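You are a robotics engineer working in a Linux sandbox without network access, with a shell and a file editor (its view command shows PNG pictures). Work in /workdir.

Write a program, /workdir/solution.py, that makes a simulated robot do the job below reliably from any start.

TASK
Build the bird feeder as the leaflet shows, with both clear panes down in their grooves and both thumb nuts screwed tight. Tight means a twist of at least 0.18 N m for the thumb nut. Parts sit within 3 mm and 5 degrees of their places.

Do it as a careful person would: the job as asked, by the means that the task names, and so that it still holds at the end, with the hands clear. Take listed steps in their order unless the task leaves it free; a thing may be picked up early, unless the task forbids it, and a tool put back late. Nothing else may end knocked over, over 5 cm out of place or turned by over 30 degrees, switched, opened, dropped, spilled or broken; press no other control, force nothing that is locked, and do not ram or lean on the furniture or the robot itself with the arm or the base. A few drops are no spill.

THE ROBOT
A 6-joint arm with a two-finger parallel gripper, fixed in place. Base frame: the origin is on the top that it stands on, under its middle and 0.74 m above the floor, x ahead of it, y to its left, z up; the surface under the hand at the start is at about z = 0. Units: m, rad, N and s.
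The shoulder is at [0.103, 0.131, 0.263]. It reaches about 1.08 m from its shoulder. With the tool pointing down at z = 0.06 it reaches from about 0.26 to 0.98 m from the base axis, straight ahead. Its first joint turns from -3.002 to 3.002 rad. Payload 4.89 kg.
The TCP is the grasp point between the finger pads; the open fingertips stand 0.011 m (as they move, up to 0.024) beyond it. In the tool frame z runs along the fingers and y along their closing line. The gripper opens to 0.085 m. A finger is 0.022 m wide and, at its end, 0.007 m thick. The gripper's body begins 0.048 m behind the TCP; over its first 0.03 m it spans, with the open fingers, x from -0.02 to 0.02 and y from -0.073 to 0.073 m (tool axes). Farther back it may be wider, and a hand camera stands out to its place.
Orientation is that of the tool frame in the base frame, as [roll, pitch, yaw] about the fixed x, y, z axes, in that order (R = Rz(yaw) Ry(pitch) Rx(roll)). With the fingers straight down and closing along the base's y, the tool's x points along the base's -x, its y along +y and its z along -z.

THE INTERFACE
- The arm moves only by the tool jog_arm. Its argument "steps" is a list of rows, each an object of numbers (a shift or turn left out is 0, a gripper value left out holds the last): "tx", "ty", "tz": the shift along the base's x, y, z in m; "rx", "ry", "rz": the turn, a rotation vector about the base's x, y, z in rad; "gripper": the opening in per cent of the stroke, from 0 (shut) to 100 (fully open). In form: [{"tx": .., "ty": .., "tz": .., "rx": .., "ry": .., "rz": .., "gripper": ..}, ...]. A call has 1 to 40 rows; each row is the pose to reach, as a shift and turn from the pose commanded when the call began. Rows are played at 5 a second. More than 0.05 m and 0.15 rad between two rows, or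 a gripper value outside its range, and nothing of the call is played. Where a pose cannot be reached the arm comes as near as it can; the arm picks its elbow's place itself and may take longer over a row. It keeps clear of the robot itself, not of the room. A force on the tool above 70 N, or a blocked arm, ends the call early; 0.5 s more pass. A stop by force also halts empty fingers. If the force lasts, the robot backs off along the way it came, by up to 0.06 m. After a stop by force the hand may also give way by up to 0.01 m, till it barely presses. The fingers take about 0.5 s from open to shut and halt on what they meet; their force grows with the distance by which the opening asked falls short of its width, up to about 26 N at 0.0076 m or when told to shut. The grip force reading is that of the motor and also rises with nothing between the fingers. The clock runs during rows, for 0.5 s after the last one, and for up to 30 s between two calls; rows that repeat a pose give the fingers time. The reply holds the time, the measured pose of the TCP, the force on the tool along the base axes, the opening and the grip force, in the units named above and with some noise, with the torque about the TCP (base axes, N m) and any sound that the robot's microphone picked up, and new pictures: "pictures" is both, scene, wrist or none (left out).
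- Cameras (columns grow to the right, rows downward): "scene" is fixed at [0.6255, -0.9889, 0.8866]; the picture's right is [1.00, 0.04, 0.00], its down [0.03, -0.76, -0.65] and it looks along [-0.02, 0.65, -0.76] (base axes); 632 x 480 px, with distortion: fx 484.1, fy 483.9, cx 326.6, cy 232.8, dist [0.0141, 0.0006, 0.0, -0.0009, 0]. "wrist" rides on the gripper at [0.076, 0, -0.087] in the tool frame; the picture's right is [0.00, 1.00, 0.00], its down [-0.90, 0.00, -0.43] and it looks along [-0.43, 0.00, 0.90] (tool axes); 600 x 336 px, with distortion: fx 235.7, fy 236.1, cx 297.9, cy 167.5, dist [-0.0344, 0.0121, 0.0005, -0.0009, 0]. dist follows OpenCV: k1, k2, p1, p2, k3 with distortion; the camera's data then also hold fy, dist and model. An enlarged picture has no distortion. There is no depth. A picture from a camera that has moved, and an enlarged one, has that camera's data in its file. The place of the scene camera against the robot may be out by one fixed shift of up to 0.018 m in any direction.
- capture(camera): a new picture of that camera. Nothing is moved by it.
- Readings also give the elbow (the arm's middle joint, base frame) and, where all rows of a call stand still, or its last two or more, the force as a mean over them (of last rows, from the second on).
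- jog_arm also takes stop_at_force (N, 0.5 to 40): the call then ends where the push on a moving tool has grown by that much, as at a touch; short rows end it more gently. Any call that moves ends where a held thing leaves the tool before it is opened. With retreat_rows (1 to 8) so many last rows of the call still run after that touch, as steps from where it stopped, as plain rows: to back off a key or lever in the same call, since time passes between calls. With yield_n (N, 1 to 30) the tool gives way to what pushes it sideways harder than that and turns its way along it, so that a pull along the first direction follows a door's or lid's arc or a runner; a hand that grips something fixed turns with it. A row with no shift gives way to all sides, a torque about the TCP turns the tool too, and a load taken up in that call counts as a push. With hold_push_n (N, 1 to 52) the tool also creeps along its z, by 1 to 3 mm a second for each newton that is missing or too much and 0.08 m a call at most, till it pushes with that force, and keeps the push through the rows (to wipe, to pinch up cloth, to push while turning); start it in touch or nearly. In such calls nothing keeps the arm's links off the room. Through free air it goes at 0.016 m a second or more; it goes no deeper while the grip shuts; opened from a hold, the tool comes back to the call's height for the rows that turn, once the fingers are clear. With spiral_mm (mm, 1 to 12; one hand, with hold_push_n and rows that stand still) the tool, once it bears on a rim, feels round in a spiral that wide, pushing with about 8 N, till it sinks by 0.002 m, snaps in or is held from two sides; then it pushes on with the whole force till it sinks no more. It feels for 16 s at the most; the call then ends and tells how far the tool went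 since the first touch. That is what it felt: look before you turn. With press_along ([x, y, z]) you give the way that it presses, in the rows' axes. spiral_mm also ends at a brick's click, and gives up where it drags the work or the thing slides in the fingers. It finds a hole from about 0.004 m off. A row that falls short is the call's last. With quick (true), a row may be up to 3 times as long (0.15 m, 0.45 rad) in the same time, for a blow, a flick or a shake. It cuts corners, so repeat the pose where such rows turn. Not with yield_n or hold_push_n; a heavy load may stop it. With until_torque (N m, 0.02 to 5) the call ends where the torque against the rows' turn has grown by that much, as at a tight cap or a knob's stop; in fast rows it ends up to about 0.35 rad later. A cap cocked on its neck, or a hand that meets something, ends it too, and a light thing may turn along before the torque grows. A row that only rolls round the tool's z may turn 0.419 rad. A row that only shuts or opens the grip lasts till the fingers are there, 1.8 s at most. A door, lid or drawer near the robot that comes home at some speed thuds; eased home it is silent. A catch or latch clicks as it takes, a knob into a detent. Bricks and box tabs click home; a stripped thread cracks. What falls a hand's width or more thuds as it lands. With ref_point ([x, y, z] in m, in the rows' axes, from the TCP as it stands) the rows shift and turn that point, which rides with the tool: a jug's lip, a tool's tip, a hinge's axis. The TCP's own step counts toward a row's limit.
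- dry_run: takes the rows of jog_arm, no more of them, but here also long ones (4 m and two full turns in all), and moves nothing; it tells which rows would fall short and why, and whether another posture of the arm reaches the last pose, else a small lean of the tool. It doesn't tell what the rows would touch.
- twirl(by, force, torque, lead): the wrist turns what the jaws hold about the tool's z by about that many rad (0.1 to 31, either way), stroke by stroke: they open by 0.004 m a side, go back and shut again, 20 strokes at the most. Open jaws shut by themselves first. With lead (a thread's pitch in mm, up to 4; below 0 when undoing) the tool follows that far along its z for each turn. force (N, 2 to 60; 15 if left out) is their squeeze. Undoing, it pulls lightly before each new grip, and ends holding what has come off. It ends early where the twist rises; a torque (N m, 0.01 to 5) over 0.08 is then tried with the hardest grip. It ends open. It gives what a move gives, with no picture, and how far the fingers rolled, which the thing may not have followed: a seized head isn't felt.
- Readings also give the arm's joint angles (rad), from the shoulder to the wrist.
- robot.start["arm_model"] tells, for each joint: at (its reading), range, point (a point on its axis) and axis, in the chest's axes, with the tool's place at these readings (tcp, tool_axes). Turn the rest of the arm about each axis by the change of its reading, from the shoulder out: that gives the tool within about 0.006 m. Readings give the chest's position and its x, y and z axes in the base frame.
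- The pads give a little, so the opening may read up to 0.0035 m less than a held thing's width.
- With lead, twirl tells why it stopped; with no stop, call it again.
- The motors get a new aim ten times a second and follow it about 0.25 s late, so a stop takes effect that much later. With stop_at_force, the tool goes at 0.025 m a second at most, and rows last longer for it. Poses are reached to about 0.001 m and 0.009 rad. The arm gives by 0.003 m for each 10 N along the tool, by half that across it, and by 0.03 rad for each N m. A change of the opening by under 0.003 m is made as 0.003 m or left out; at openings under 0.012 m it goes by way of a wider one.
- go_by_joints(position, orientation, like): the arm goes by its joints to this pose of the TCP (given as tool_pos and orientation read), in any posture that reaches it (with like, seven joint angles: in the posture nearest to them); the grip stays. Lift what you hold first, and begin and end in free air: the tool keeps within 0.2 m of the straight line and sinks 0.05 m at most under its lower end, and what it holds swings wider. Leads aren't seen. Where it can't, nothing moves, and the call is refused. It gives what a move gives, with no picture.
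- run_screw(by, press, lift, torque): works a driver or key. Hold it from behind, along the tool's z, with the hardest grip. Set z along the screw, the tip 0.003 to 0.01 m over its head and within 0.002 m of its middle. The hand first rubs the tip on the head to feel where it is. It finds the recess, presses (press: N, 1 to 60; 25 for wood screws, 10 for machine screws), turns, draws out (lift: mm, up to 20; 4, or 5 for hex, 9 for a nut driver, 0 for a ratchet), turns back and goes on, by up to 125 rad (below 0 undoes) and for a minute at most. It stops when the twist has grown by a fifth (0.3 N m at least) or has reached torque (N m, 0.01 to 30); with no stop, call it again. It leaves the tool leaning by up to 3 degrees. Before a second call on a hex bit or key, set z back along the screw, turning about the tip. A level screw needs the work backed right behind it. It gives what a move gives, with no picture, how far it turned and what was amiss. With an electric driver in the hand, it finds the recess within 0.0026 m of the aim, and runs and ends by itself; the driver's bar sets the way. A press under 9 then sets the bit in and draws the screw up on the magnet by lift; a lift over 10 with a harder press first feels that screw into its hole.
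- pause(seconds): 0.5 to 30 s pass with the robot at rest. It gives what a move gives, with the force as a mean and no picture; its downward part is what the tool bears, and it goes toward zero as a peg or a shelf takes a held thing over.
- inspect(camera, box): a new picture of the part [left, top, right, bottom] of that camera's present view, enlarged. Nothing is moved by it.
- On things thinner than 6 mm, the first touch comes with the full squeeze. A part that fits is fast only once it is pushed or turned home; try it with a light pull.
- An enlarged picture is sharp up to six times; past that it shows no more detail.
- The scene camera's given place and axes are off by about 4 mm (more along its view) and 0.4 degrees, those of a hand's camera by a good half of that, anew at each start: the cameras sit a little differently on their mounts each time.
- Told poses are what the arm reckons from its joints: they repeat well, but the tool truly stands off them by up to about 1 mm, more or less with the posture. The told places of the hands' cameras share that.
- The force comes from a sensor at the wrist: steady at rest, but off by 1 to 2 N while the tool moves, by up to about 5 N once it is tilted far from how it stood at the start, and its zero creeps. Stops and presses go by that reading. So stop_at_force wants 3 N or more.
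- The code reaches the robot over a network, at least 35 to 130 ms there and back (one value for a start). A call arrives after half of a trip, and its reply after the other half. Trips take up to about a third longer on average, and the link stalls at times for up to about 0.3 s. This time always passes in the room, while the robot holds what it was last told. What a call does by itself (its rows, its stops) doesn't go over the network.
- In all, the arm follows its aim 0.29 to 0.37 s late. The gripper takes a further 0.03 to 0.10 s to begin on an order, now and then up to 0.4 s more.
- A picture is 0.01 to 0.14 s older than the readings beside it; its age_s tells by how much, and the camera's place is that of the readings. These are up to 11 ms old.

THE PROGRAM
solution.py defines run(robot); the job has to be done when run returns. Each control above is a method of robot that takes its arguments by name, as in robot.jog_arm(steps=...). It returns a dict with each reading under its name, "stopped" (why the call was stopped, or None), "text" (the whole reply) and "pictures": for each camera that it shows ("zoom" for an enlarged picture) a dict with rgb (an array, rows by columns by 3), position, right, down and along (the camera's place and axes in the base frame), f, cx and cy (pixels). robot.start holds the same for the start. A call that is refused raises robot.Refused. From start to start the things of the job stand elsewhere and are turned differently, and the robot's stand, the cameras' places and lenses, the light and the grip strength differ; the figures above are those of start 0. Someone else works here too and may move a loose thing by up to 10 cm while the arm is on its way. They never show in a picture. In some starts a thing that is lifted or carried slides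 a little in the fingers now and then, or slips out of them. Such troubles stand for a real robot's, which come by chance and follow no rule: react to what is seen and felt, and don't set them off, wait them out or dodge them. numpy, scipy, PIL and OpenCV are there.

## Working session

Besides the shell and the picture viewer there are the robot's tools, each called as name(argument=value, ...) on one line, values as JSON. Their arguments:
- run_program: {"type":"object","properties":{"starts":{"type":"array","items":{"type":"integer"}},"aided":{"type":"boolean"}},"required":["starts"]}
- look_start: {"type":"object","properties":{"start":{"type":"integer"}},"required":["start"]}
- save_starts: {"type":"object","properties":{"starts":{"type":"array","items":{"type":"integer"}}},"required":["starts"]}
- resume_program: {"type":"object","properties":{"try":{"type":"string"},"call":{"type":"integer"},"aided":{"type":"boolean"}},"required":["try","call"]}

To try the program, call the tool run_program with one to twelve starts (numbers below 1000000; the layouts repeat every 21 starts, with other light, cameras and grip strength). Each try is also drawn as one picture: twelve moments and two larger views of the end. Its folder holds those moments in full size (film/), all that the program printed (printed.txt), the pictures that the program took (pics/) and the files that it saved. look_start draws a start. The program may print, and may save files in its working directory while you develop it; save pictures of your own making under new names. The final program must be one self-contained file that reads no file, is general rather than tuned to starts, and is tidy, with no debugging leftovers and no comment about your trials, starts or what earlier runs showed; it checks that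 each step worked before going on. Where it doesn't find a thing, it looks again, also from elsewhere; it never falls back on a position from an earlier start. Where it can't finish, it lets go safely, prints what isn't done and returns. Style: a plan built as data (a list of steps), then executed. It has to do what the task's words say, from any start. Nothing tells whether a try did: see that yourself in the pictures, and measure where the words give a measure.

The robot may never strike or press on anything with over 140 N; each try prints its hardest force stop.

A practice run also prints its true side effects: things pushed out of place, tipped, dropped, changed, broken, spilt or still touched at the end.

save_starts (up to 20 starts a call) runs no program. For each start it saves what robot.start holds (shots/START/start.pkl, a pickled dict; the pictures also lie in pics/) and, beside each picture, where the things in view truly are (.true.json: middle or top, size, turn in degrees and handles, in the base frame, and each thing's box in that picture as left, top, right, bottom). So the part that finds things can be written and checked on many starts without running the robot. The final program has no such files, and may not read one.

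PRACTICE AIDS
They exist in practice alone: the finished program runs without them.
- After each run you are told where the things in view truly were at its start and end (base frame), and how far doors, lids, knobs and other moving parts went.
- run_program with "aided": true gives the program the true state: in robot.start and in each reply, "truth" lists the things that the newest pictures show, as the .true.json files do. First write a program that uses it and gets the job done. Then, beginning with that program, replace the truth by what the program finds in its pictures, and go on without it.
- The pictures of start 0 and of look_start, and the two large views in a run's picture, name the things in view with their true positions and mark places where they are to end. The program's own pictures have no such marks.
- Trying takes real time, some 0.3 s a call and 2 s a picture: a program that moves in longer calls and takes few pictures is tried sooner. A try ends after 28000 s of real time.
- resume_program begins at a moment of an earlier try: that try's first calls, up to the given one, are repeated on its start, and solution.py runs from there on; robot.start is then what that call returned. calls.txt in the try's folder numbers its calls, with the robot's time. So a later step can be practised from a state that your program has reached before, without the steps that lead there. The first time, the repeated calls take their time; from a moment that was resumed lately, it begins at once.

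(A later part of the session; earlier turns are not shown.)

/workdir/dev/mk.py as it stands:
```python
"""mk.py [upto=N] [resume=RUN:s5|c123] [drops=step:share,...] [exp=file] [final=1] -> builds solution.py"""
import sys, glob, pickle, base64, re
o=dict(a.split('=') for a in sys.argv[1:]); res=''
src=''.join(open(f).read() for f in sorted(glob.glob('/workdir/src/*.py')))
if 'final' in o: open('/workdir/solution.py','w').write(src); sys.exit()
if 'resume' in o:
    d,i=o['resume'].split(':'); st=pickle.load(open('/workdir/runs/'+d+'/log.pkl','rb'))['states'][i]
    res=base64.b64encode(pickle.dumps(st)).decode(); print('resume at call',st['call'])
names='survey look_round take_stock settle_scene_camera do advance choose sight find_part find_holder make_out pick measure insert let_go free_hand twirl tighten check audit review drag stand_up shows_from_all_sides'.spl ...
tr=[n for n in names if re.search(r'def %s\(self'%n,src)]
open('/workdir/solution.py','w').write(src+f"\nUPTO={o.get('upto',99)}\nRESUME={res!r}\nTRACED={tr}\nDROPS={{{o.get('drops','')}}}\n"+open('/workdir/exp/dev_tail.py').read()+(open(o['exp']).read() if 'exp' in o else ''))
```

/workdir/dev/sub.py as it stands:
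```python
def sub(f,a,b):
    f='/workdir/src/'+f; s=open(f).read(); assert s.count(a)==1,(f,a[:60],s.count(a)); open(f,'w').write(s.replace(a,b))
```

```bash
cd /workdir; cat src/70_survey.py
```

```text
# ---------------------------------------------------------------- getting to know the table

KIT = ((ROOF, 1), (STAND, 1), (PEG_BLOCK, 1), (PERCH_RACK, 1), (DISH, 2), (ROLL, 2), (WEDGE, 1), (NUT, 2), (WASHER, 2))
# Where the hand looks from, in the feeder floor's frame: x, y, the way it faces, and whether the floor is enlarged.
LOOKOUTS = ((0, -0.09, 90, True), (-0.2, -0.2, 90, False), (0.22, -0.2, 90, False), (-0.07, 0, 0, True),
            (0.2, 0.03, -90, False), (0, 0.06, -90, True), (-0.24, 0, -90, False))
MORE_LOOKOUTS = ((0.3, -0.15, 0), (0.3, 0.1, -30), (0, -0.22, -45), (-0.25, -0.15, -135), (-0.25, 0.12, 135))
HIGH, ALOFT = 0.3, 0.21
FIXED = np.zeros(6)
LYING_FLAT = leeway(10, 10, 0.1, 0.02, 0.02, 3)
AS_SEEN = leeway(3, 3, 0.5, 0.1, 0.1, 2)
IN_HOLDER = leeway(4, 1, 0.3, 1.5, 0.8, 1)


class Scout:
    """Gets the hand about, and keeps the bench true to what the cameras show."""

    def __init__(self, robot):
        self.arm, self.bench = Arm(robot), Bench()
        self.hold = 0.0         # the opening at which the fingers shut on what they hold

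    @property
    def floor(self):
        return self.bench.all(FLOOR)[0]

    @property
    def held(self):
        return next(iter(self.bench.load(self.arm)), None)

    def mind_grip(self):
        """Notices when the part has left the fingers, and takes it off the bench until it is found again."""
        part, arm = self.held, self.arm
        if part and (abs(arm.gap - self.hold) > min(4.5 * MM, self.hold / 2) or "left the tool" in (arm.stopped or "")):
            self.bench.lose(part)
            arm.grip(max(arm.gap, self.hold) + 9 * MM)
            raise Trouble(f"the {part.kind.name} left the fingers")

    def touch(self, *poses, **how):
        """Moves, and returns whether the hand got there unstopped."""
        arrived = self.arm.move(*poses, **how)
        self.mind_grip()
        return arrived

    def go(self, *poses, **how):
        if not self.touch(*poses, **how):
            raise Trouble(f"the arm stopped: {self.arm.stopped}")

    def route(self, goal, opening=0.0, lowest=ALOFT):
        part, gap = self.held, max(self.arm.gap, opening)
        found = routes(self.bench, self.arm.aim, goal, gap, *((part, part.local) if part else (None, None, lowest)))
        return next(filter(self.arm.reaches, found), None)

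    def travel(self, goal, opening=None, path=None):
        path = path or self.route(goal, opening or 0.0)
        if not path:
            raise Trouble("no clear way for the arm")
        self.go(*path[1:], opening=opening, step=17 * MM if self.held else 45 * MM)

    def stand(self, poses, lowest=ALOFT):
        """Brings the open hand to the first of the poses that it can get to."""
        for T in map(within_reach, poses):
            path = self.bench.hand_room(T, STROKE) > 20 * MM and self.route(T, STROKE, lowest)
            if path:
                self.travel(T, STROKE, path)
                return True
        return False

    def look_from(self, position, facing):
        """A wrist view from about that place, or None if the hand can't get there."""
        if self.stand((hand(position, facing + turn * DEG) for turn in (0, 20, -20, 45, -45)), HIGH):
            return self.arm.look()
        return None

    def look_at(self, place, radius, lean=0.0, sides=(0, 120, -120)):
        """Wide and enlarged views of what is round a place, from several sides."""
        views, camera = [], self.arm.mounts["wrist"].told
        for side in sides:
            facings = math.atan2(*(place - PIVOT)[1::-1]) + (side + np.array([0, 25, -25, 45, -45])) * DEG
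            poses = [shifted(H, place - apply(H @ camera, (0, 0, distance)))
                     for distance in (0.33, 0.42) for H in (hand((0, 0, 0), facing, lean) for facing in facings)]
            if self.stand(sorted(poses, key=lambda T: not Posture(T))):
                views += self.arm.look_twice(place + np.array([heading(k * math.pi / 4) for k in range(8)]) * radius)
        return views

    # The first look round

    def find_floor(self):
        """The feeder floor's rough pose, its x pointing away from the robot."""
        here = Posture(self.arm.T).swing
        for swing in (None, 0.7, -0.5, 0, 1.4, -1.2):
            if swing is not None:
                self.look_from(PIVOT * [1, 1, 0] + heading(here + swing) * 0.5 + UP * HIGH, here + swing + 0.3)
            for camera in ("scene", "wrist"):
                view = self.arm.look(camera)
                fits = search(FLOOR.shape, 2, [view], PEDESTAL.shape.solids, view.on_level(view.size / 2, 0)[0], 0.6)
                if fits and fits[0].match > 0.45 and fits[0].colour > 0.8:
                    T = fits[0].T
                    return T if T[:3, 0] @ (T[:3, 3] - PIVOT) > 0 else T @ flat(yaw=math.pi)
        raise Trouble("the feeder floor is nowhere to be seen")

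    def settle_wrist_camera(self, F, views, close):
        """Fits the wrist camera's seat so that the feeder floor shows in one place from all sides. Returns that."""
        mount, yaws = self.arm.mounts["wrist"], yaw_of(F) + np.arange(-2, 3) * DEG
        mount.twist = np.zeros(6)
        shown = [match_near(FLOOR.shape, yaws, [view], NO_SOLIDS, F[:3, 3], 16 * MM).T - F for view in close]
        effects = np.vstack([np.hstack([np.eye(2), -view.told[:2, :3]]) for view in close])
        shifts = np.linalg.lstsq(effects, np.concatenate([T[:2, 3] for T in shown]), rcond=0.05)[0]
        F, mount.twist[:3] = shifted(F, (*shifts[:2], 0)), shifts[2:]
        for reach in (6 * MM, 4 * MM, 2 * MM):
            F = levelled(fit(FLOOR.shape, F, views + close, LYING_FLAT, reach, mount=mount,
                             play=leeway(3, 3, 3, 0.3, 0.3, 0.3)).T)
        return F

    def look_round(self, F):
        """Looks over the table from all sides of the feeder floor. Returns the views, or None if they disagree."""
        views, close = [], []
        for x, y, facing, enlarge in LOOKOUTS:
            view = self.look_from(apply(F, (x, y, HIGH)), yaw_of(F) + facing * DEG)
            if view and enlarge:
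                if not close:
                    fits = search(FLOOR.shape, 2, [view], NO_SOLIDS, F[:3, 3], 0.15)
                    F = FLOOR.nearest(fits[0].T, F) if fits else F
                close.append(self.arm.look_closer(apply(F, FLOOR.shape.skin), view))
            views += [view] if view else []
        F = self.settle_wrist_camera(F, views, close) if close else F
        if len(close) < 2 or min(fit(FLOOR.shape, F, [view], AS_SEEN / 10, 1 * MM).match for view in close) < 0.6:
            return None
        self.bench.add(FLOOR, F)
        return views

    def find_leaflet(self, views, overviews):
        """The leaflet stands along a long side of the feeder floor. The overviews tell its columns apart."""
        F, shape, others, fits = self.floor.T, LEAFLET.shape, self.bench.solids(), []
        for side, x in product((0, math.pi), (0, 0.16, -0.16)):
            near = match_near(shape, yaw_of(F) + side + np.arange(-30, 31, 5) * DEG, views, others,
                              apply(F @ flat(yaw=side), (x, 0.19, 0)), 0.11)
            for T in (near.T @ flat(column * 82 * MM) for column in (0, 1, -1)):
                far = fit(shape, T, overviews, AS_SEEN, 6 * MM, others)
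                score = 0.2 * near.match + (far.match if far.count > 200 else near.match)
                fits += [Fit(T, score, far.count)] * self.bench.vacant(shape, T)
        best = max(fits, key=lambda found: found.match, default=None)
        if best and best.match > 0.42:
            self.bench.add(LEAFLET, best.T)

    def take_stock(self, views):
        """Adds what the views show of the kit, and returns whether that is all of it."""
        for kind, count in KIT:
            if len(self.bench.all(kind)) < count:
                shape, others = filled(kind), self.bench.solids()
                for found in search(shape, kind.turns, views, others, self.floor.place, 0.68, 3 + 3 * count):
                    if sure(found) and len(self.bench.all(kind)) < count and self.bench.vacant(shape, found.T):
                        self.bench.add(kind, found.T)
        return all(len(self.bench.all(kind)) == count for kind, count in KIT)

    def look_farther(self):
        F = self.floor.T
        views = [self.look_from(apply(F, (x, y, HIGH)), yaw_of(F) + facing * DEG) for x, y, facing in MORE_LOOKOUTS]
        return [view for view in views if view]

    def settle_scene_camera(self, views):
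        """Fits the scene camera's seat on all that the wrist camera has found, from the likeliest few starts."""
        mount, whole, seats = self.arm.mounts["scene"], Shape(), []
        for thing in self.bench.things[1:]:
            whole.add(thing.kind.shape, thing.T)
        mount.twist, shifts = np.zeros(6), square(30 * MM, 3 * MM)
        edges = likeness(FLOOR.shape, self.floor.T, views, self.bench.solids([self.floor]),
                         -shifts.reshape(-1, 3) @ mount.told[:3, :3].T)[0].reshape(shifts.shape[:2])
        peaks = edges == ndimage.maximum_filter(edges, 3)
        for shift in shifts[peaks][np.argsort(-edges[peaks])[:5]]:
            mount.twist = np.concatenate([shift, np.zeros(3)])
            for reach in (10 * MM, 5 * MM):
                found = fit(whole, np.eye(4), views, FIXED, reach, PEDESTAL.shape.solids, mount=mount,
                            play=leeway(10, 10, 10, 0.5, 0.5, 0.5))
            seats.append((found.match, mount.twist))
        mount.twist = max(seats, key=lambda seat: seat[0])[1]

    def survey(self):
        self.go(within_reach(at_height(self.arm.aim, max(HIGH, self.arm.aim[2, 3]))))
        views = next(filter(None, (self.look_round(self.find_floor()) for _ in range(3))), None)
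        if not views:
            raise Trouble("the views of the feeder floor don't agree")
        overviews = [self.arm.overview, self.arm.look("scene"), self.arm.look_closer(self.floor.skin)]
        self.settle_scene_camera(overviews)
        self.find_leaflet(views, overviews[:2])
        if not self.take_stock(views) or not self.bench.all(LEAFLET):
            views += self.look_farther()
            if not self.bench.all(LEAFLET):
                self.find_leaflet(views, [self.arm.look("scene")])
            self.take_stock(views)
        self.bench.chart_table()
        self.settle_scene_camera(overviews)

    # Keeping track

    def refit(self, thing, views):
        """Fits the feeder floor or a holder anew, and returns its pose as it shows from here."""
        shape, others = thing.kind.shape, self.bench.solids([thing])
        found = fit(shape, thing.T, views, AS_SEEN, 4 * MM, others)
        if found.count > 60 and found.match < 0.6:
            things, whole = self.bench.group(thing)
            near = match_near(whole, yaw_of(thing.T) + np.arange(-10, 11, 2) * DEG, views[:1],
                              self.bench.solids(things), thing.T[:3, 3], 28 * MM)
            before = thing.T
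            thing.put(near.T)
            again = fit(shape, near.T, views, AS_SEEN, 3 * MM, self.bench.solids([thing]))
            found = again if again.match > found.match + 0.15 and again.count > 60 else found
            thing.put(before)
        thing.put(levelled(found.T))
        return found.T

    def overlook(self, points, thing, T):
        """A list of the scene camera's enlarged view of the points, trued on a thing that shows at T."""
        view = self.arm.look_closer(points)
        view.mount = copy.copy(view.mount)
        things, shape = self.bench.group(thing)
        found = fit(shape, T, [view], FIXED, 3 * MM, self.bench.solids(things), mount=view.mount,
                    play=leeway(0, 0, 0, 0.1, 0.1, 0.02))
        return [view] if found.match > 0.4 else []

    def strayed(self, views):
        """A thing that could be in the way and that the views no longer show in its place, or None."""
        for thing in self.bench.things[1:]:
            if not thing.carrier and thing.kind is not LEAFLET and thing.skin[:, 2].max() > 20 * MM:
                things, shape = self.bench.group(thing)
                others, paint = self.bench.solids(things), apply(thing.T, shape.paint[shape.colour])
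                clear = [view for view in views if view.sees(paint, others).mean() > 0.7]
                if clear and likeness(shape, thing.T, clear, others, slack=3 * MM).sum() < 0.5:
                    return thing
        return None

    def sight(self, part):
        """Refits a part and its holder from here. Returns what turned out to be gone from its place, or None."""
        views, holder, T = self.arm.look_twice(part.skin), part.carrier, part.T
        shape, others = part.kind.shape, self.bench.solids([part])
        if holder:
            things, whole = self.bench.group(holder)
            found = max((match_near(whole, [yaw_of(holder.T)], views[:1], self.bench.solids(things), holder.T[:3, 3],
                                    radius) for radius in (0, 12 * MM)), key=lambda found: found.score)
            if not sure(found):
                return holder
            holder.put(found.T)
            foot = flat(*part.place[:2], part.skin[:, 2].min(), yaw_of(holder.T))
            found = fit(shape, part.T, views, IN_HOLDER, 4 * MM, self.bench.solids([part]), foot)
        else:
            offsets = square(12 * MM, 2 * MM).reshape(-1, 3)
            shift = offsets[likeness(shape, T, views, others, offsets).sum(0).argmax()]
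            found = fit(shape, shifted(T, shift), views, AS_SEEN, 4 * MM, others, pose(part.place + shift))
            found.colour = likeness(shape, found.T, views, others)[1, 0]
        if not (found.match > 0.35 if holder else sure(found)):
            return part
        part.put(found.T, holder)
        return self.strayed([views[0], self.arm.look("scene")])

    def find_holder(self, thing):
        """Searches for a holder, or the feeder floor, that is no longer where it was."""
        things, shape = self.bench.group(thing)
        place, views = thing.T[:3, 3], []
        for side, radius in ((0, 0.14), (100, 0.14), (-100, 0.3), (180, 0.7)):
            views += self.look_at(place + UP * 0.06, 0.2, sides=(side,))
            for found in search(shape, thing.kind.turns, views[::2], self.bench.solids(things), place, radius):
                if sure(found) and self.bench.vacant(shape, found.T, things):
                    thing.put(thing.kind.nearest(found.T, thing.T))
                    return
        raise Trouble(f"the {thing.kind.name} is nowhere to be seen")

    def nests(self, kind):
        """For each place that would guide such a part, the poses in which it might stick there."""
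        places = [(holder.T @ T, 20 * MM) for holder, T in self.bench.vacancies(kind)]
        places += [(self.floor.T @ step.seat, step.travel + step.thread * MM) for step in PLAN if step.kind is kind
                   and not any(step.holds(other, self.floor) for other in self.bench.all(kind))]
        yaws = np.arange(0, 360, 4) * DEG if kind is GABLE else [0.0]
        return [np.array([shifted(T @ flat(yaw=yaw), UP * rise) for yaw in yaws for rise in np.arange(0, travel, 2 * MM)])
                for T, travel in places]

    def make_out(self, kind, views, centre, radius):
        """The best fit of a part that lies anyhow around the centre."""
        tumble, others, shape = Tumble(kind, views, self.bench.things), self.bench.solids(), kind.shape

        def best_of(poses):
            fits = [fit(shape, T, views, ANYHOW, 4 * MM, others, pose(apply(T, shape.middle))) for T in poses]
            for found in fits:
                found.colour = likeness(shape, found.T, views, others)[1, 0]
            return max(fits, key=lambda found: found.score * (found.count > 40))

        nested = [poses[tumble.scores(poses, 2 * MM).argmax()] for poses in self.nests(kind)]
        middle = best_of(nested + tumble.candidates(centre, radius)).T @ pose(shape.middle)
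        return best_of(middle @ pose(turn=rot(turn)) @ pose(-shape.middle) for turn in math.pi * np.eye(4)[:, 1:])

    def find_part(self, part):
        """Searches for a part that has fallen or has been moved, first near where it was, then all over."""
        self.bench.lose(part)
        kind, centre, views = part.kind, part.place * [1, 1, 0] + UP * 0.02, []
        for radius, lean, sides in ((0.14, 0, (0, 120, -120)), (0.3, 30, (180, 60, -60)), (0.7, 0, ())):
            views += self.look_at(centre, min(radius, 0.2), lean * DEG, sides) if sides else self.look_farther()
            found = self.make_out(kind, views + [self.arm.look("scene")], centre, radius)
            place = apply(found.T, kind.shape.middle)
            if found.match > 0.3 and (math.dist(place, centre) > 0.09 or not sure(found)):
                close = self.look_at(place, kind.shape.radius + 0.03, lean * DEG, (30, 150, -90))
                found = self.make_out(kind, close, place, 0.04) if close else found
            if sure(found):
                self.bench.regain(part, found.T)
                return
        raise Trouble(f"the {kind.name} is nowhere to be seen")

    def find_again(self, thing):
        (self.find_part if thing.kind.pinches else self.find_holder)(thing)
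```

```bash
cd /workdir; cat exp/dev_tail.py; cat src/45_arm.py src/50_bench.py
```

```text
# ======================================================================== development only
import pickle, time, sys, traceback, base64
np.set_printoptions(precision=1, suppress=True, linewidth=200)
LOG, TRACE, CALLS, STATES = [], open('trace.txt', 'w'), [0], {}
KINDS = {k.name: k for k in list(globals().values()) if isinstance(k, Kind)}
def say(*a):
    print(*a, file=TRACE); TRACE.flush()
def brief(T):
    return '%s %s' % (T[:3, 3] * 1000, np.round(rotvec(T[:3, :3]) / DEG, 2).tolist())
SKIP = ('time', 'tool_pos', 'orientation', 'contact_force', 'wrist_torque', 'finger_gap', 'gripper_force', 'joint angles', 'elbow', 'chest position', 'chest axes', 'mean force')
class Rec:
    def __init__(self, robot): self.robot, self.start, self.b, self.tag, self.Refused, self.cpu, self.t = robot, robot.start, None, '', robot.Refused, time.process_time(), 0
    def __getattr__(self, name):
        def call(**kw):
            CALLS[0] += 1
            if time.process_time() - self.cpu > 8: say('   (cpu %.0f s)' % (time.process_time() - self.cpu))
            r = getattr(self.robot, name)(**kw)
            for c, p in (r.get('pictures') or {}).items():
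                p = dict(p); rgb = p.pop('rgb'); p['png'] = cv2.imencode('.webp', np.ascontiguousarray(rgb), [cv2.IMWRITE_WEBP_QUALITY, 97])[1]
                LOG.append(dict(tag=self.tag, call=CALLS[0], cam=kw.get('camera'), zoom=c == 'zoom', pic=p, T=self.b.arm.T, gap=self.b.arm.gap, truth=r.get('truth'), world=world(self.b), lost=[(t.kind.name, t.T) for t in self.b.bench.lost], twist=self.b.arm.mounts['wrist'].twist))
                say('   #%d pic %d %s %s' % (CALLS[0], len(LOG) - 1, kw.get('camera'), 'zoom' * (c == 'zoom')))
            if name == 'dry_run' and r.get('would fall short'): say('   #%d dry %s' % (CALLS[0], r['text'].replace('\n', ' ')[:200]))
            if 'tool_pos' in r and name != 'dry_run':
                opts = {k: v for k, v in kw.items() if k != 'steps'}; self.t = r['time']
                last = kw['steps'][-1] if 'steps' in kw else {}
                text = [x for x in r['text'].split('\n') if x.split(':')[0] not in SKIP and not x.startswith('joints allow')]
                text = ' | '.join(text).replace(": the force on the tool changed by as much as was asked; the commanded pose now lies on the row's line, as far along as the tool got", ' (touch)')
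                say('   #%d %s n=%d %s d=%s t=%.0f at %s F=%s tq=%s gap=%.1f g=%.0f %s%s' % (CALLS[0], name, len(kw.get('steps', [])), ','.join('%s=%s' % (k[:6], v) for k, v in opts.items() if k != 'press_along'), np.array([last.get(k, 0) for k in ('tx', 'ty', 'tz')]) * 1000, r['time'], np.array(r['tool_pos']) * 1000, np.array(r['contact_force']), np.round(r['wrist_torque'], 2).tolist(), r['finger_gap'] * 1000, r['gripper_force'], 'STOP ' if r['stopped'] else '', text[:500]))
            self.cpu = time.process_time()
            return r
        return call
def world(b, th=None):
    th = th or b.bench.things
    return [(t.kind.name, t.local.copy(), -2 if t.carrier is b.arm else th.index(t.carrier) if t.carrier else -1) for t in th]
def keep(b, key):
    th, a = b.bench.things + b.bench.lost, b.arm
    last = dict(tool_pos=a.T[:3, 3], orientation=Rotation.from_matrix(a.T[:3, :3]).as_euler('xyz'), finger_gap=a.gap, stopped=None, contact_force=a.force)
    STATES[key] = dict(call=CALLS[0], world=world(b, th), lost=len(b.bench.lost), aim=a.aim, last=last, pics=PICS, mounts={k: (m.told, m.twist.copy()) for k, m in a.mounts.items()}, table=b.bench.table, walls=b.bench.walls, hold=b.hold,
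                       done={PLAN.index(s): th.index(b.parts[s]) for s in b.done}, parts={PLAN.index(s): th.index(p) for s, p in b.parts.items() if p in th}, tight=[th.index(p) for p in b.tight if p in th])
def restore(b, state):
    th = [Thing(KINDS[n], T) for n, T, c in state['world']]
    for t, (n, T, c) in zip(th, state['world']):
        t.carrier = b.arm if c == -2 else None if c == -1 else th[c]
    n = len(th) - state['lost']
    b.bench.things, b.bench.lost, b.bench.pedestal, b.hold = th[:n], th[n:], th[0], state['hold']
    b.bench.chart_table()
    if 'walls' in state: b.bench.table, b.bench.walls = state['table'], state['walls']
    b.done, b.tight = {PLAN[s] for s in state['done']}, {th[p] for p in state['tight']}
    b.parts = {PLAN[s]: th[p] for s, p in state.get('parts', state['done']).items()}
    for k, (told, twist) in state['mounts'].items():
        b.arm.mounts[k].told, b.arm.mounts[k].twist = told, twist
    b.arm.overview.told = b.arm.mounts['scene'].told
    b.arm.aim, b.arm.moves = state['aim'], 8
class Upto(Exception): pass
def traced(cls, name):
    f = getattr(cls, name)
    def g(self, *a, **k):
        if name == 'do' and PLAN.index(a[0]) >= UPTO: raise Upto
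        if name == 'do' and a[0] is not getattr(self, 'last_step', None): self.last_step = a[0]; say('STEP', PLAN.index(a[0]), a[0].kind.name, 'call', CALLS[0], 't=%.0f' % self.arm.robot.t); keep(self, 's%d' % PLAN.index(a[0]))
        if name == 'advance': keep(self, 'c%d' % CALLS[0])
        if name != 'do': say(' > %s %s' % (name, ' '.join(getattr(getattr(x, 'kind', x), 'name', '') for x in a)), 'c%d' % CALLS[0] if name == 'advance' else '')
        old, self.arm.robot.tag = self.arm.robot.tag, name
        try:
            r = f(self, *a, **k)
        except Trouble as e:
            if not getattr(e, 'said', 0): say(' ! %s: %s' % (name, e)); e.said = 1
            raise
        finally:
            self.arm.robot.tag = old
        if name == 'check': p = a[0]; say(' < check', 'LOST' * (p not in self.bench.things), brief(inverse(p.kind.nearest(self.floor.T @ a[1].seat, p.T)) @ p.T))
        if name == 'choose' and r: t = r[0]; say(' < choose cost %.1f pinch %s lean %.0f open %.0f berth %s' % (t.cost, t.grip.pinch.point, 180 - tilt_of(t.take(a[0])) / DEG, t.pick.opening * 1000, t.berth.carrier.kind.name if t.berth.carrier else 'table'))
        if name == 'sight' and r: say(' < sight gone', r.kind.name)
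        if name in ('find_part', 'find_holder'): say(' < found', brief(a[0].T), a[0].carrier.kind.name if a[0].carrier else '')
        if name == 'make_out': say(' < make_out m=%.2f c=%.2f n=%d %s' % (r.match, r.colour, r.count, brief(r.T)))
        return r
    setattr(cls, name, g)
for _n in TRACED:
    traced(Builder, _n)
_fit = fit
def fit(shape, T, *a, **k):
    r = _fit(shape, T, *a, **k)
    who = sys._getframe(1); who = who.f_back.f_code.co_name if who.f_code.co_name.startswith('<') else who.f_code.co_name
    if who not in ('match_near', 'fit', 'make_out'):
        say('   fit[%s] %s m=%.2f n=%d moved %s' % (who, next((k.name for k in KINDS.values() if k.shape is shape), 'group'), r.match, r.count, brief(inverse(T) @ r.T)))
    return r
_sure = sure
def sure(f):
    if sys._getframe(1).f_code.co_name != 'take_stock': say('   sure? %.2f+%.2f at %s' % (f.match, f.colour, f.T[:3, 3] * 1000))
    return _sure(f)
if DROPS:
    _travel = Builder.travel
    def travel(self, goal, opening=None, path=None):
        step = next((i for i, s in enumerate(PLAN) if s not in self.done), None)
        if self.held and step in DROPS:
            share = DROPS.pop(step); path = path or self.route(goal)
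            self.go(*path[1:max(2, int(len(path) * share))], step=17 * MM); say(' * dev drop'); self.arm.grip(self.hold + 0.03); self.mind_grip()
        _travel(self, goal, opening, path)
    Builder.travel = travel
def run(robot):
    global PICS
    rec = Rec(robot)
    if RESUME:
        state = pickle.loads(base64.b64decode(RESUME)); CALLS[0] = state['call']
        pics = {c: dict(p, rgb=np.zeros(p['shape'], np.uint8)) for c, p in state['pics'].items()}
        rec.start = dict(rec.start if 'tool_pos' in rec.start else state['last'], pictures=pics)
    PICS = {c: dict({k: v for k, v in p.items() if k != 'rgb'}, shape=p['rgb'].shape) for c, p in rec.start['pictures'].items()}
    rec.b = b = Builder(rec)
    try:
        if RESUME: restore(b, state); b.survey = lambda: None
        if 'experiment' in globals(): experiment(b)
        else:
            try: b.build()
            except Upto: pass
            except Trouble as e:
                print('Stopped:', e); say('STOPPED', e); rec.tag = 'end'; b.arm.look(); b.arm.look('scene')
            keep(b, 'end'); b.withdraw()
        print('left', [i for i, s in enumerate(PLAN[:UPTO]) if s not in b.done], 't=%.0f' % rec.t); say('END')
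    except Exception as e:
        traceback.print_exc(file=TRACE); print('FAILED', repr(e))
    finally:
        TRACE.flush()
        pickle.dump(dict(log=LOG, states=STATES, world=world(b), mounts={k: (m.told, m.twist) for k, m in b.arm.mounts.items()}), open('log.pkl', 'wb'))


# ---------------------------------------------------------------- moving and looking

class Arm:
    """Drives the robot and keeps its latest readings."""

    def __init__(self, robot):
        self.robot = robot
        pictures = self.note(robot.start)["pictures"]
        self.mounts = {"wrist": Mount(inverse(self.T) @ told_place(pictures["wrist"])),
                       "scene": Mount(told_place(pictures["scene"]))}
        self.overview = self.view("scene", pictures["scene"])

    def call(self, control, **arguments):
        try:
            return getattr(self.robot, control)(**arguments)
        except self.robot.Refused as refusal:
            raise Trouble(f"{control} was refused: {refusal}") from refusal

    def note(self, reply, aim=None):
        """Takes in a reply. Rows count from the commanded pose, which is tracked through the readings."""
        self.T = pose(reply["tool_pos"], Rotation.from_euler("xyz", reply["orientation"]).as_matrix())
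        self.gap, self.stopped = reply["finger_gap"], reply["stopped"]
        self.force, self.torque = np.array(reply["contact_force"]), np.array(reply["wrist_torque"])
        distance, angle = (0, 0) if aim is None else apart(aim, self.T)
        short, load = distance > 6 * MM or angle > 3 * DEG, np.linalg.norm(self.force)
        if aim is None or self.stopped or short and (load < 7 or "out of reach" in reply["text"]):
            self.aim, self.moves = self.T, 1
        elif apart(aim, self.aim)[0] > 3 * MM and load < 4:
            self.moves += 1
            self.aim = between(aim, self.T, max(1 / self.moves, 0.12))
        else:
            self.aim = aim
        self.stopped = self.stopped or short and "it fell short of its aim"
        return reply

    def rows(self, poses, opening=None):
        names = ("tx", "ty", "tz", "rx", "ry", "rz")
        grip = {} if opening is None else {"gripper": float(np.clip(100 * opening / STROKE, 0, 100))}
        rows, last = [], np.zeros(3)
        for T in poses:
            turn = rotvec(T[:3, :3] @ self.aim[:3, :3].T)
            last = min((turn, turn - 2 * math.pi * unit(turn)), key=lambda way: math.dist(way, last))
            rows.append({**dict(zip(names, map(float, (*T[:3, 3] - self.aim[:3, 3], *last)))), **grip})
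        return rows

    def reaches(self, poses):
        """Whether the robot itself finds the poses in reach."""
        return not self.call("dry_run", steps=self.rows(thinned(poses, 40))).get("would fall short")

    def move(self, *poses, opening=None, step=0.045, **options):
        """Goes through the poses in straight pieces. Returns whether it got there unstopped."""
        path = [T for A, B in zip((self.aim,) + poses, poses) for T in straight(A, B, step)]
        path.append(path[-1])
        while path:
            count = next((i for i, T in enumerate(path) if i == 38 or apart(self.aim, T)[1] > 2.8), len(path))
            part, path = path[:count], path[count:]
            self.note(self.call("jog_arm", steps=self.rows(part, opening), **options), part[-1])
            if self.stopped:
                return False
            path = path and straight(self.aim, path[0]) + path[1:]
        return True

    def grip(self, opening):
        self.note(self.call("jog_arm", steps=self.rows([self.aim] * 2, opening)), self.aim)

    def press(self, push, poses, **options):
        """Keeps up a downward push while going through the poses."""
        self.note(self.call("jog_arm", steps=self.rows(poses), hold_push_n=push, press_along=[0.0, 0.0, -1.0], **options))

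    def view(self, camera, picture):
        screens = hand_shape(round(self.gap / MM)).solids_at(self.T)
        if camera == "wrist":
            return View(picture, self.mounts[camera], self.T, screens[:5])
        return View(picture, self.mounts[camera], np.eye(4), np.concatenate([screens, Posture(self.T).solids()]))

    def look(self, camera="wrist"):
        return self.view(camera, self.call("capture", camera=camera)["pictures"][camera])

    def look_closer(self, points, wide=None):
        """An enlarged view of these points: in the present wide wrist view, or else by the scene camera."""
        camera, wide = ("wrist", wide) if wide else ("scene", self.overview)
        pixels = np.clip(wide.project(points)[0], 0, wide.size)
        half = wide.size / 2 * np.clip((np.ptp(pixels, axis=0) / wide.size).max() * 1.15, 1 / 6, 0.9)
        middle = np.clip((pixels.min(0) + pixels.max(0)) / 2, half, wide.size - half)
        box = [int(v) for v in (*(middle - half), *(middle + half))]
        return self.view(camera, self.call("inspect", camera=camera, box=box)["pictures"]["zoom"])

    def look_twice(self, points):
        """A wide wrist view and an enlarged one of the points."""
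        wide = self.look()
        return [wide, self.look_closer(points, wide)]


# ---------------------------------------------------------------- what stands where

@dataclass(eq=False)
class Thing:
    kind: Kind
    local: np.ndarray           # its pose on its carrier
    carrier: "Thing" = None     # the holder or the feeder floor that it moves with; None on the table

    @property
    def T(self):
        return self.carrier.T @ self.local if self.carrier else self.local

    @property
    def place(self):
        return apply(self.T, self.kind.shape.middle)

    @property
    def skin(self):
        return apply(self.T, self.kind.shape.skin)

    @property
    def solids(self):
        return self.kind.shape.solids_at(self.T)

    def put(self, T, carrier=None):
        self.local, self.carrier = inverse(carrier.T) @ T if carrier else T, carrier


def turns_of(kind, T):
    """The kind's like turns; those of a round part at T start where its y is level."""
    return kind.likes if kind.turns else flat(yaw=math.atan2(T[2, 1], T[2, 0])) @ kind.likes


def filled(kind):
    """The shape of a kind together with what it holds."""
    shape = Shape((kind.holds[0][0] if kind.holds else kind).shape.colour).add(kind.shape, np.eye(4))
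    for part, T in kind.holds:
        shape.add(part.shape, T)
    return shape


class Bench:
    """All that has been found on the table."""

    def __init__(self):
        self.pedestal = Thing(PEDESTAL, np.eye(4))
        self.things = [self.pedestal]
        self.lost = []          # parts that are not where they were last seen
        self.table = None       # outward normal and offset of each side of the stretch that is known to be table
        self.walls = []         # those of its sides along which a wall may stand

    def add(self, kind, T):
        thing = Thing(kind, T)
        self.things += [thing] + [Thing(part, local, thing) for part, local in kind.holds]
        return thing

    def lose(self, part):
        part.put(part.T)
        self.things = self.but([part])
        self.lost += [part] * (part not in self.lost)

    def regain(self, part, T):
        """Puts a lost part back: in a holder's free place, squarely on the table, or just as it was seen."""
        kind, middle = part.kind, pose(apply(T, part.kind.shape.middle))
        nests = [holder for holder, U in self.vacancies(kind) if math.dist(apply(holder.T @ U, kind.shape.middle),
                                                                           middle[:3, 3]) < 8 * MM]
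        for rest, like in product(kind.rests, turns_of(kind, T)):
            up = (T @ like)[:3, :3] @ rest[2, :3]
            U = middle @ pose(turn=rot(np.cross(up, UP))) @ inverse(middle) @ T @ like
            if up[2] > math.cos(5 * DEG) and abs(U[2, 3] - rest[2, 3]) < 2 * MM:
                T = at_height(U, rest[2, 3])
                break
        part.put(T, next(iter(nests), None))
        self.lost.remove(part)
        self.things.append(part)

    def all(self, kind):
        return [thing for thing in self.things if thing.kind is kind]

    def load(self, carrier):
        return [thing for thing in self.things if thing.carrier is carrier]

    def but(self, without):
        return [thing for thing in self.things if thing not in without]

    def solids(self, without=()):
        return np.concatenate([thing.solids for thing in self.but(without)])

    def group(self, thing):
        """A thing on the table together with what it carries, and their joint shape."""
        things = [thing] + self.load(thing)
        shape = Shape((things[-1] if thing.kind.holds else thing).kind.shape.colour)
        for member in things:
            shape.add(member.kind.shape, inverse(thing.T) @ member.T)
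        if shape.colour == "glass":
            shape.colour = thing.kind.shape.colour
        return things, shape

    def vacancies(self, kind):
        """The holders and their free places for that kind of part."""
        return [(holder, T) for holder in self.things for part, T in holder.kind.holds if part is kind
                and all(math.dist(apply(holder.T @ T, kind.shape.middle)[:2], other.place[:2]) > 15 * MM
                        for other in self.load(holder))]

    def chart_table(self):
        """The table is a rectangle under all things. The leaflet stands about square to it, its back to the wall."""
        yaws = [yaw_of(leaflet.T) + (side + doubt) * DEG
                for leaflet in self.all(LEAFLET) for side in (90, 180, 270, 0) for doubt in (-9, 0, 9)]
        normals = np.array([heading(yaw) for yaw in yaws or np.arange(36) * 10 * DEG])
        points = np.vstack([thing.skin for thing in self.things[1:]])
        self.table = np.column_stack([normals, np.max(points @ normals.T, 0)])
        self.walls = self.table[:3] + [0, 0, 0, 20 * MM] if yaws else []

    def inland(self, points):
        """How far the points are within the stretch that is known to be table."""
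        return np.min(self.table[:, 3] - points @ self.table[:, :3].T, -1)

    def vacant(self, shape, T, without=()):
        """Whether the shape at T keeps off the places of the things that stand on the table."""
        own = shape.footprint(T)
        others = [t.kind.shape.footprint(t.T) for t in self.things[1:] if not t.carrier and t not in without]
        return all(cv2.intersectConvexConvex(own, other)[0] < 0.2 * min(map(cv2.contourArea, (own, other)))
                   for other in others)

    def room(self, points, radii=0.0, without=(), far=0.03):
        """How far balls around the points keep from the walls and from everything on the table, up to `far`."""
        radii = np.broadcast_to(radii, len(points))
        far = min([far] + [wall[3] - np.max(points @ wall[:3] + radii) for wall in self.walls])
        low, high = points.min(0) - radii.max(), points.max(0) + radii.max()
        for thing in self.but(without):
            shape, T = thing.kind.shape, thing.T
            middle = apply(T, shape.middle)
            if math.dist(middle, np.clip(middle, low, high)) < shape.radius + far:
                local = (points - T[:3, 3]) @ T[:3, :3]
                outside = np.maximum(shape.bounds[0] - local, local - shape.bounds[1]).max(1)
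                near = outside - radii < far
                if near.any():
                    gaps = np.maximum(distances(local[near], shape.solids), outside[near])
                    far = min(far, np.min(gaps - radii[near]))
        return far

    def hand_room(self, T, gap, without=()):
        """The room around hand and arm; the fingertips may come closer to what lies under them."""
        stance = Posture(T)
        if not stance:
            return -1.0
        skin = hand_shape(round(gap / MM)).skin
        points = apply(T, skin) + np.outer(skin[:, 2] > 5 * MM, UP) * 5 * MM
        room = self.room(points, 0.0, without, min(points[:, 2].min(), 0.03))
        if room <= 0:
            return room
        centres, radii = stance.balls()
        return self.room(centres, radii, (self.pedestal, *without), min(room, np.min(centres[:, 2] - radii)))
```

```bash
cd /workdir; python3 - <<'E'
exec(open('/workdir/dev/sub.py').read())
sub('70_survey.py',"np.argsort(-edges[peaks])[:5]]","np.argsort(-edges[peaks])[:2]]")
E
python3 dev/mk.py; python3 -c "import ast;ast.parse(open('solution.py').read())"; python3 -m pyflakes solution.py 2>/dev/null | head; df -h /workdir | tail -1; du -sh runs
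```

```text
/dev/vda        252G  3.3G   78G   5% /
1.9G	runs
```

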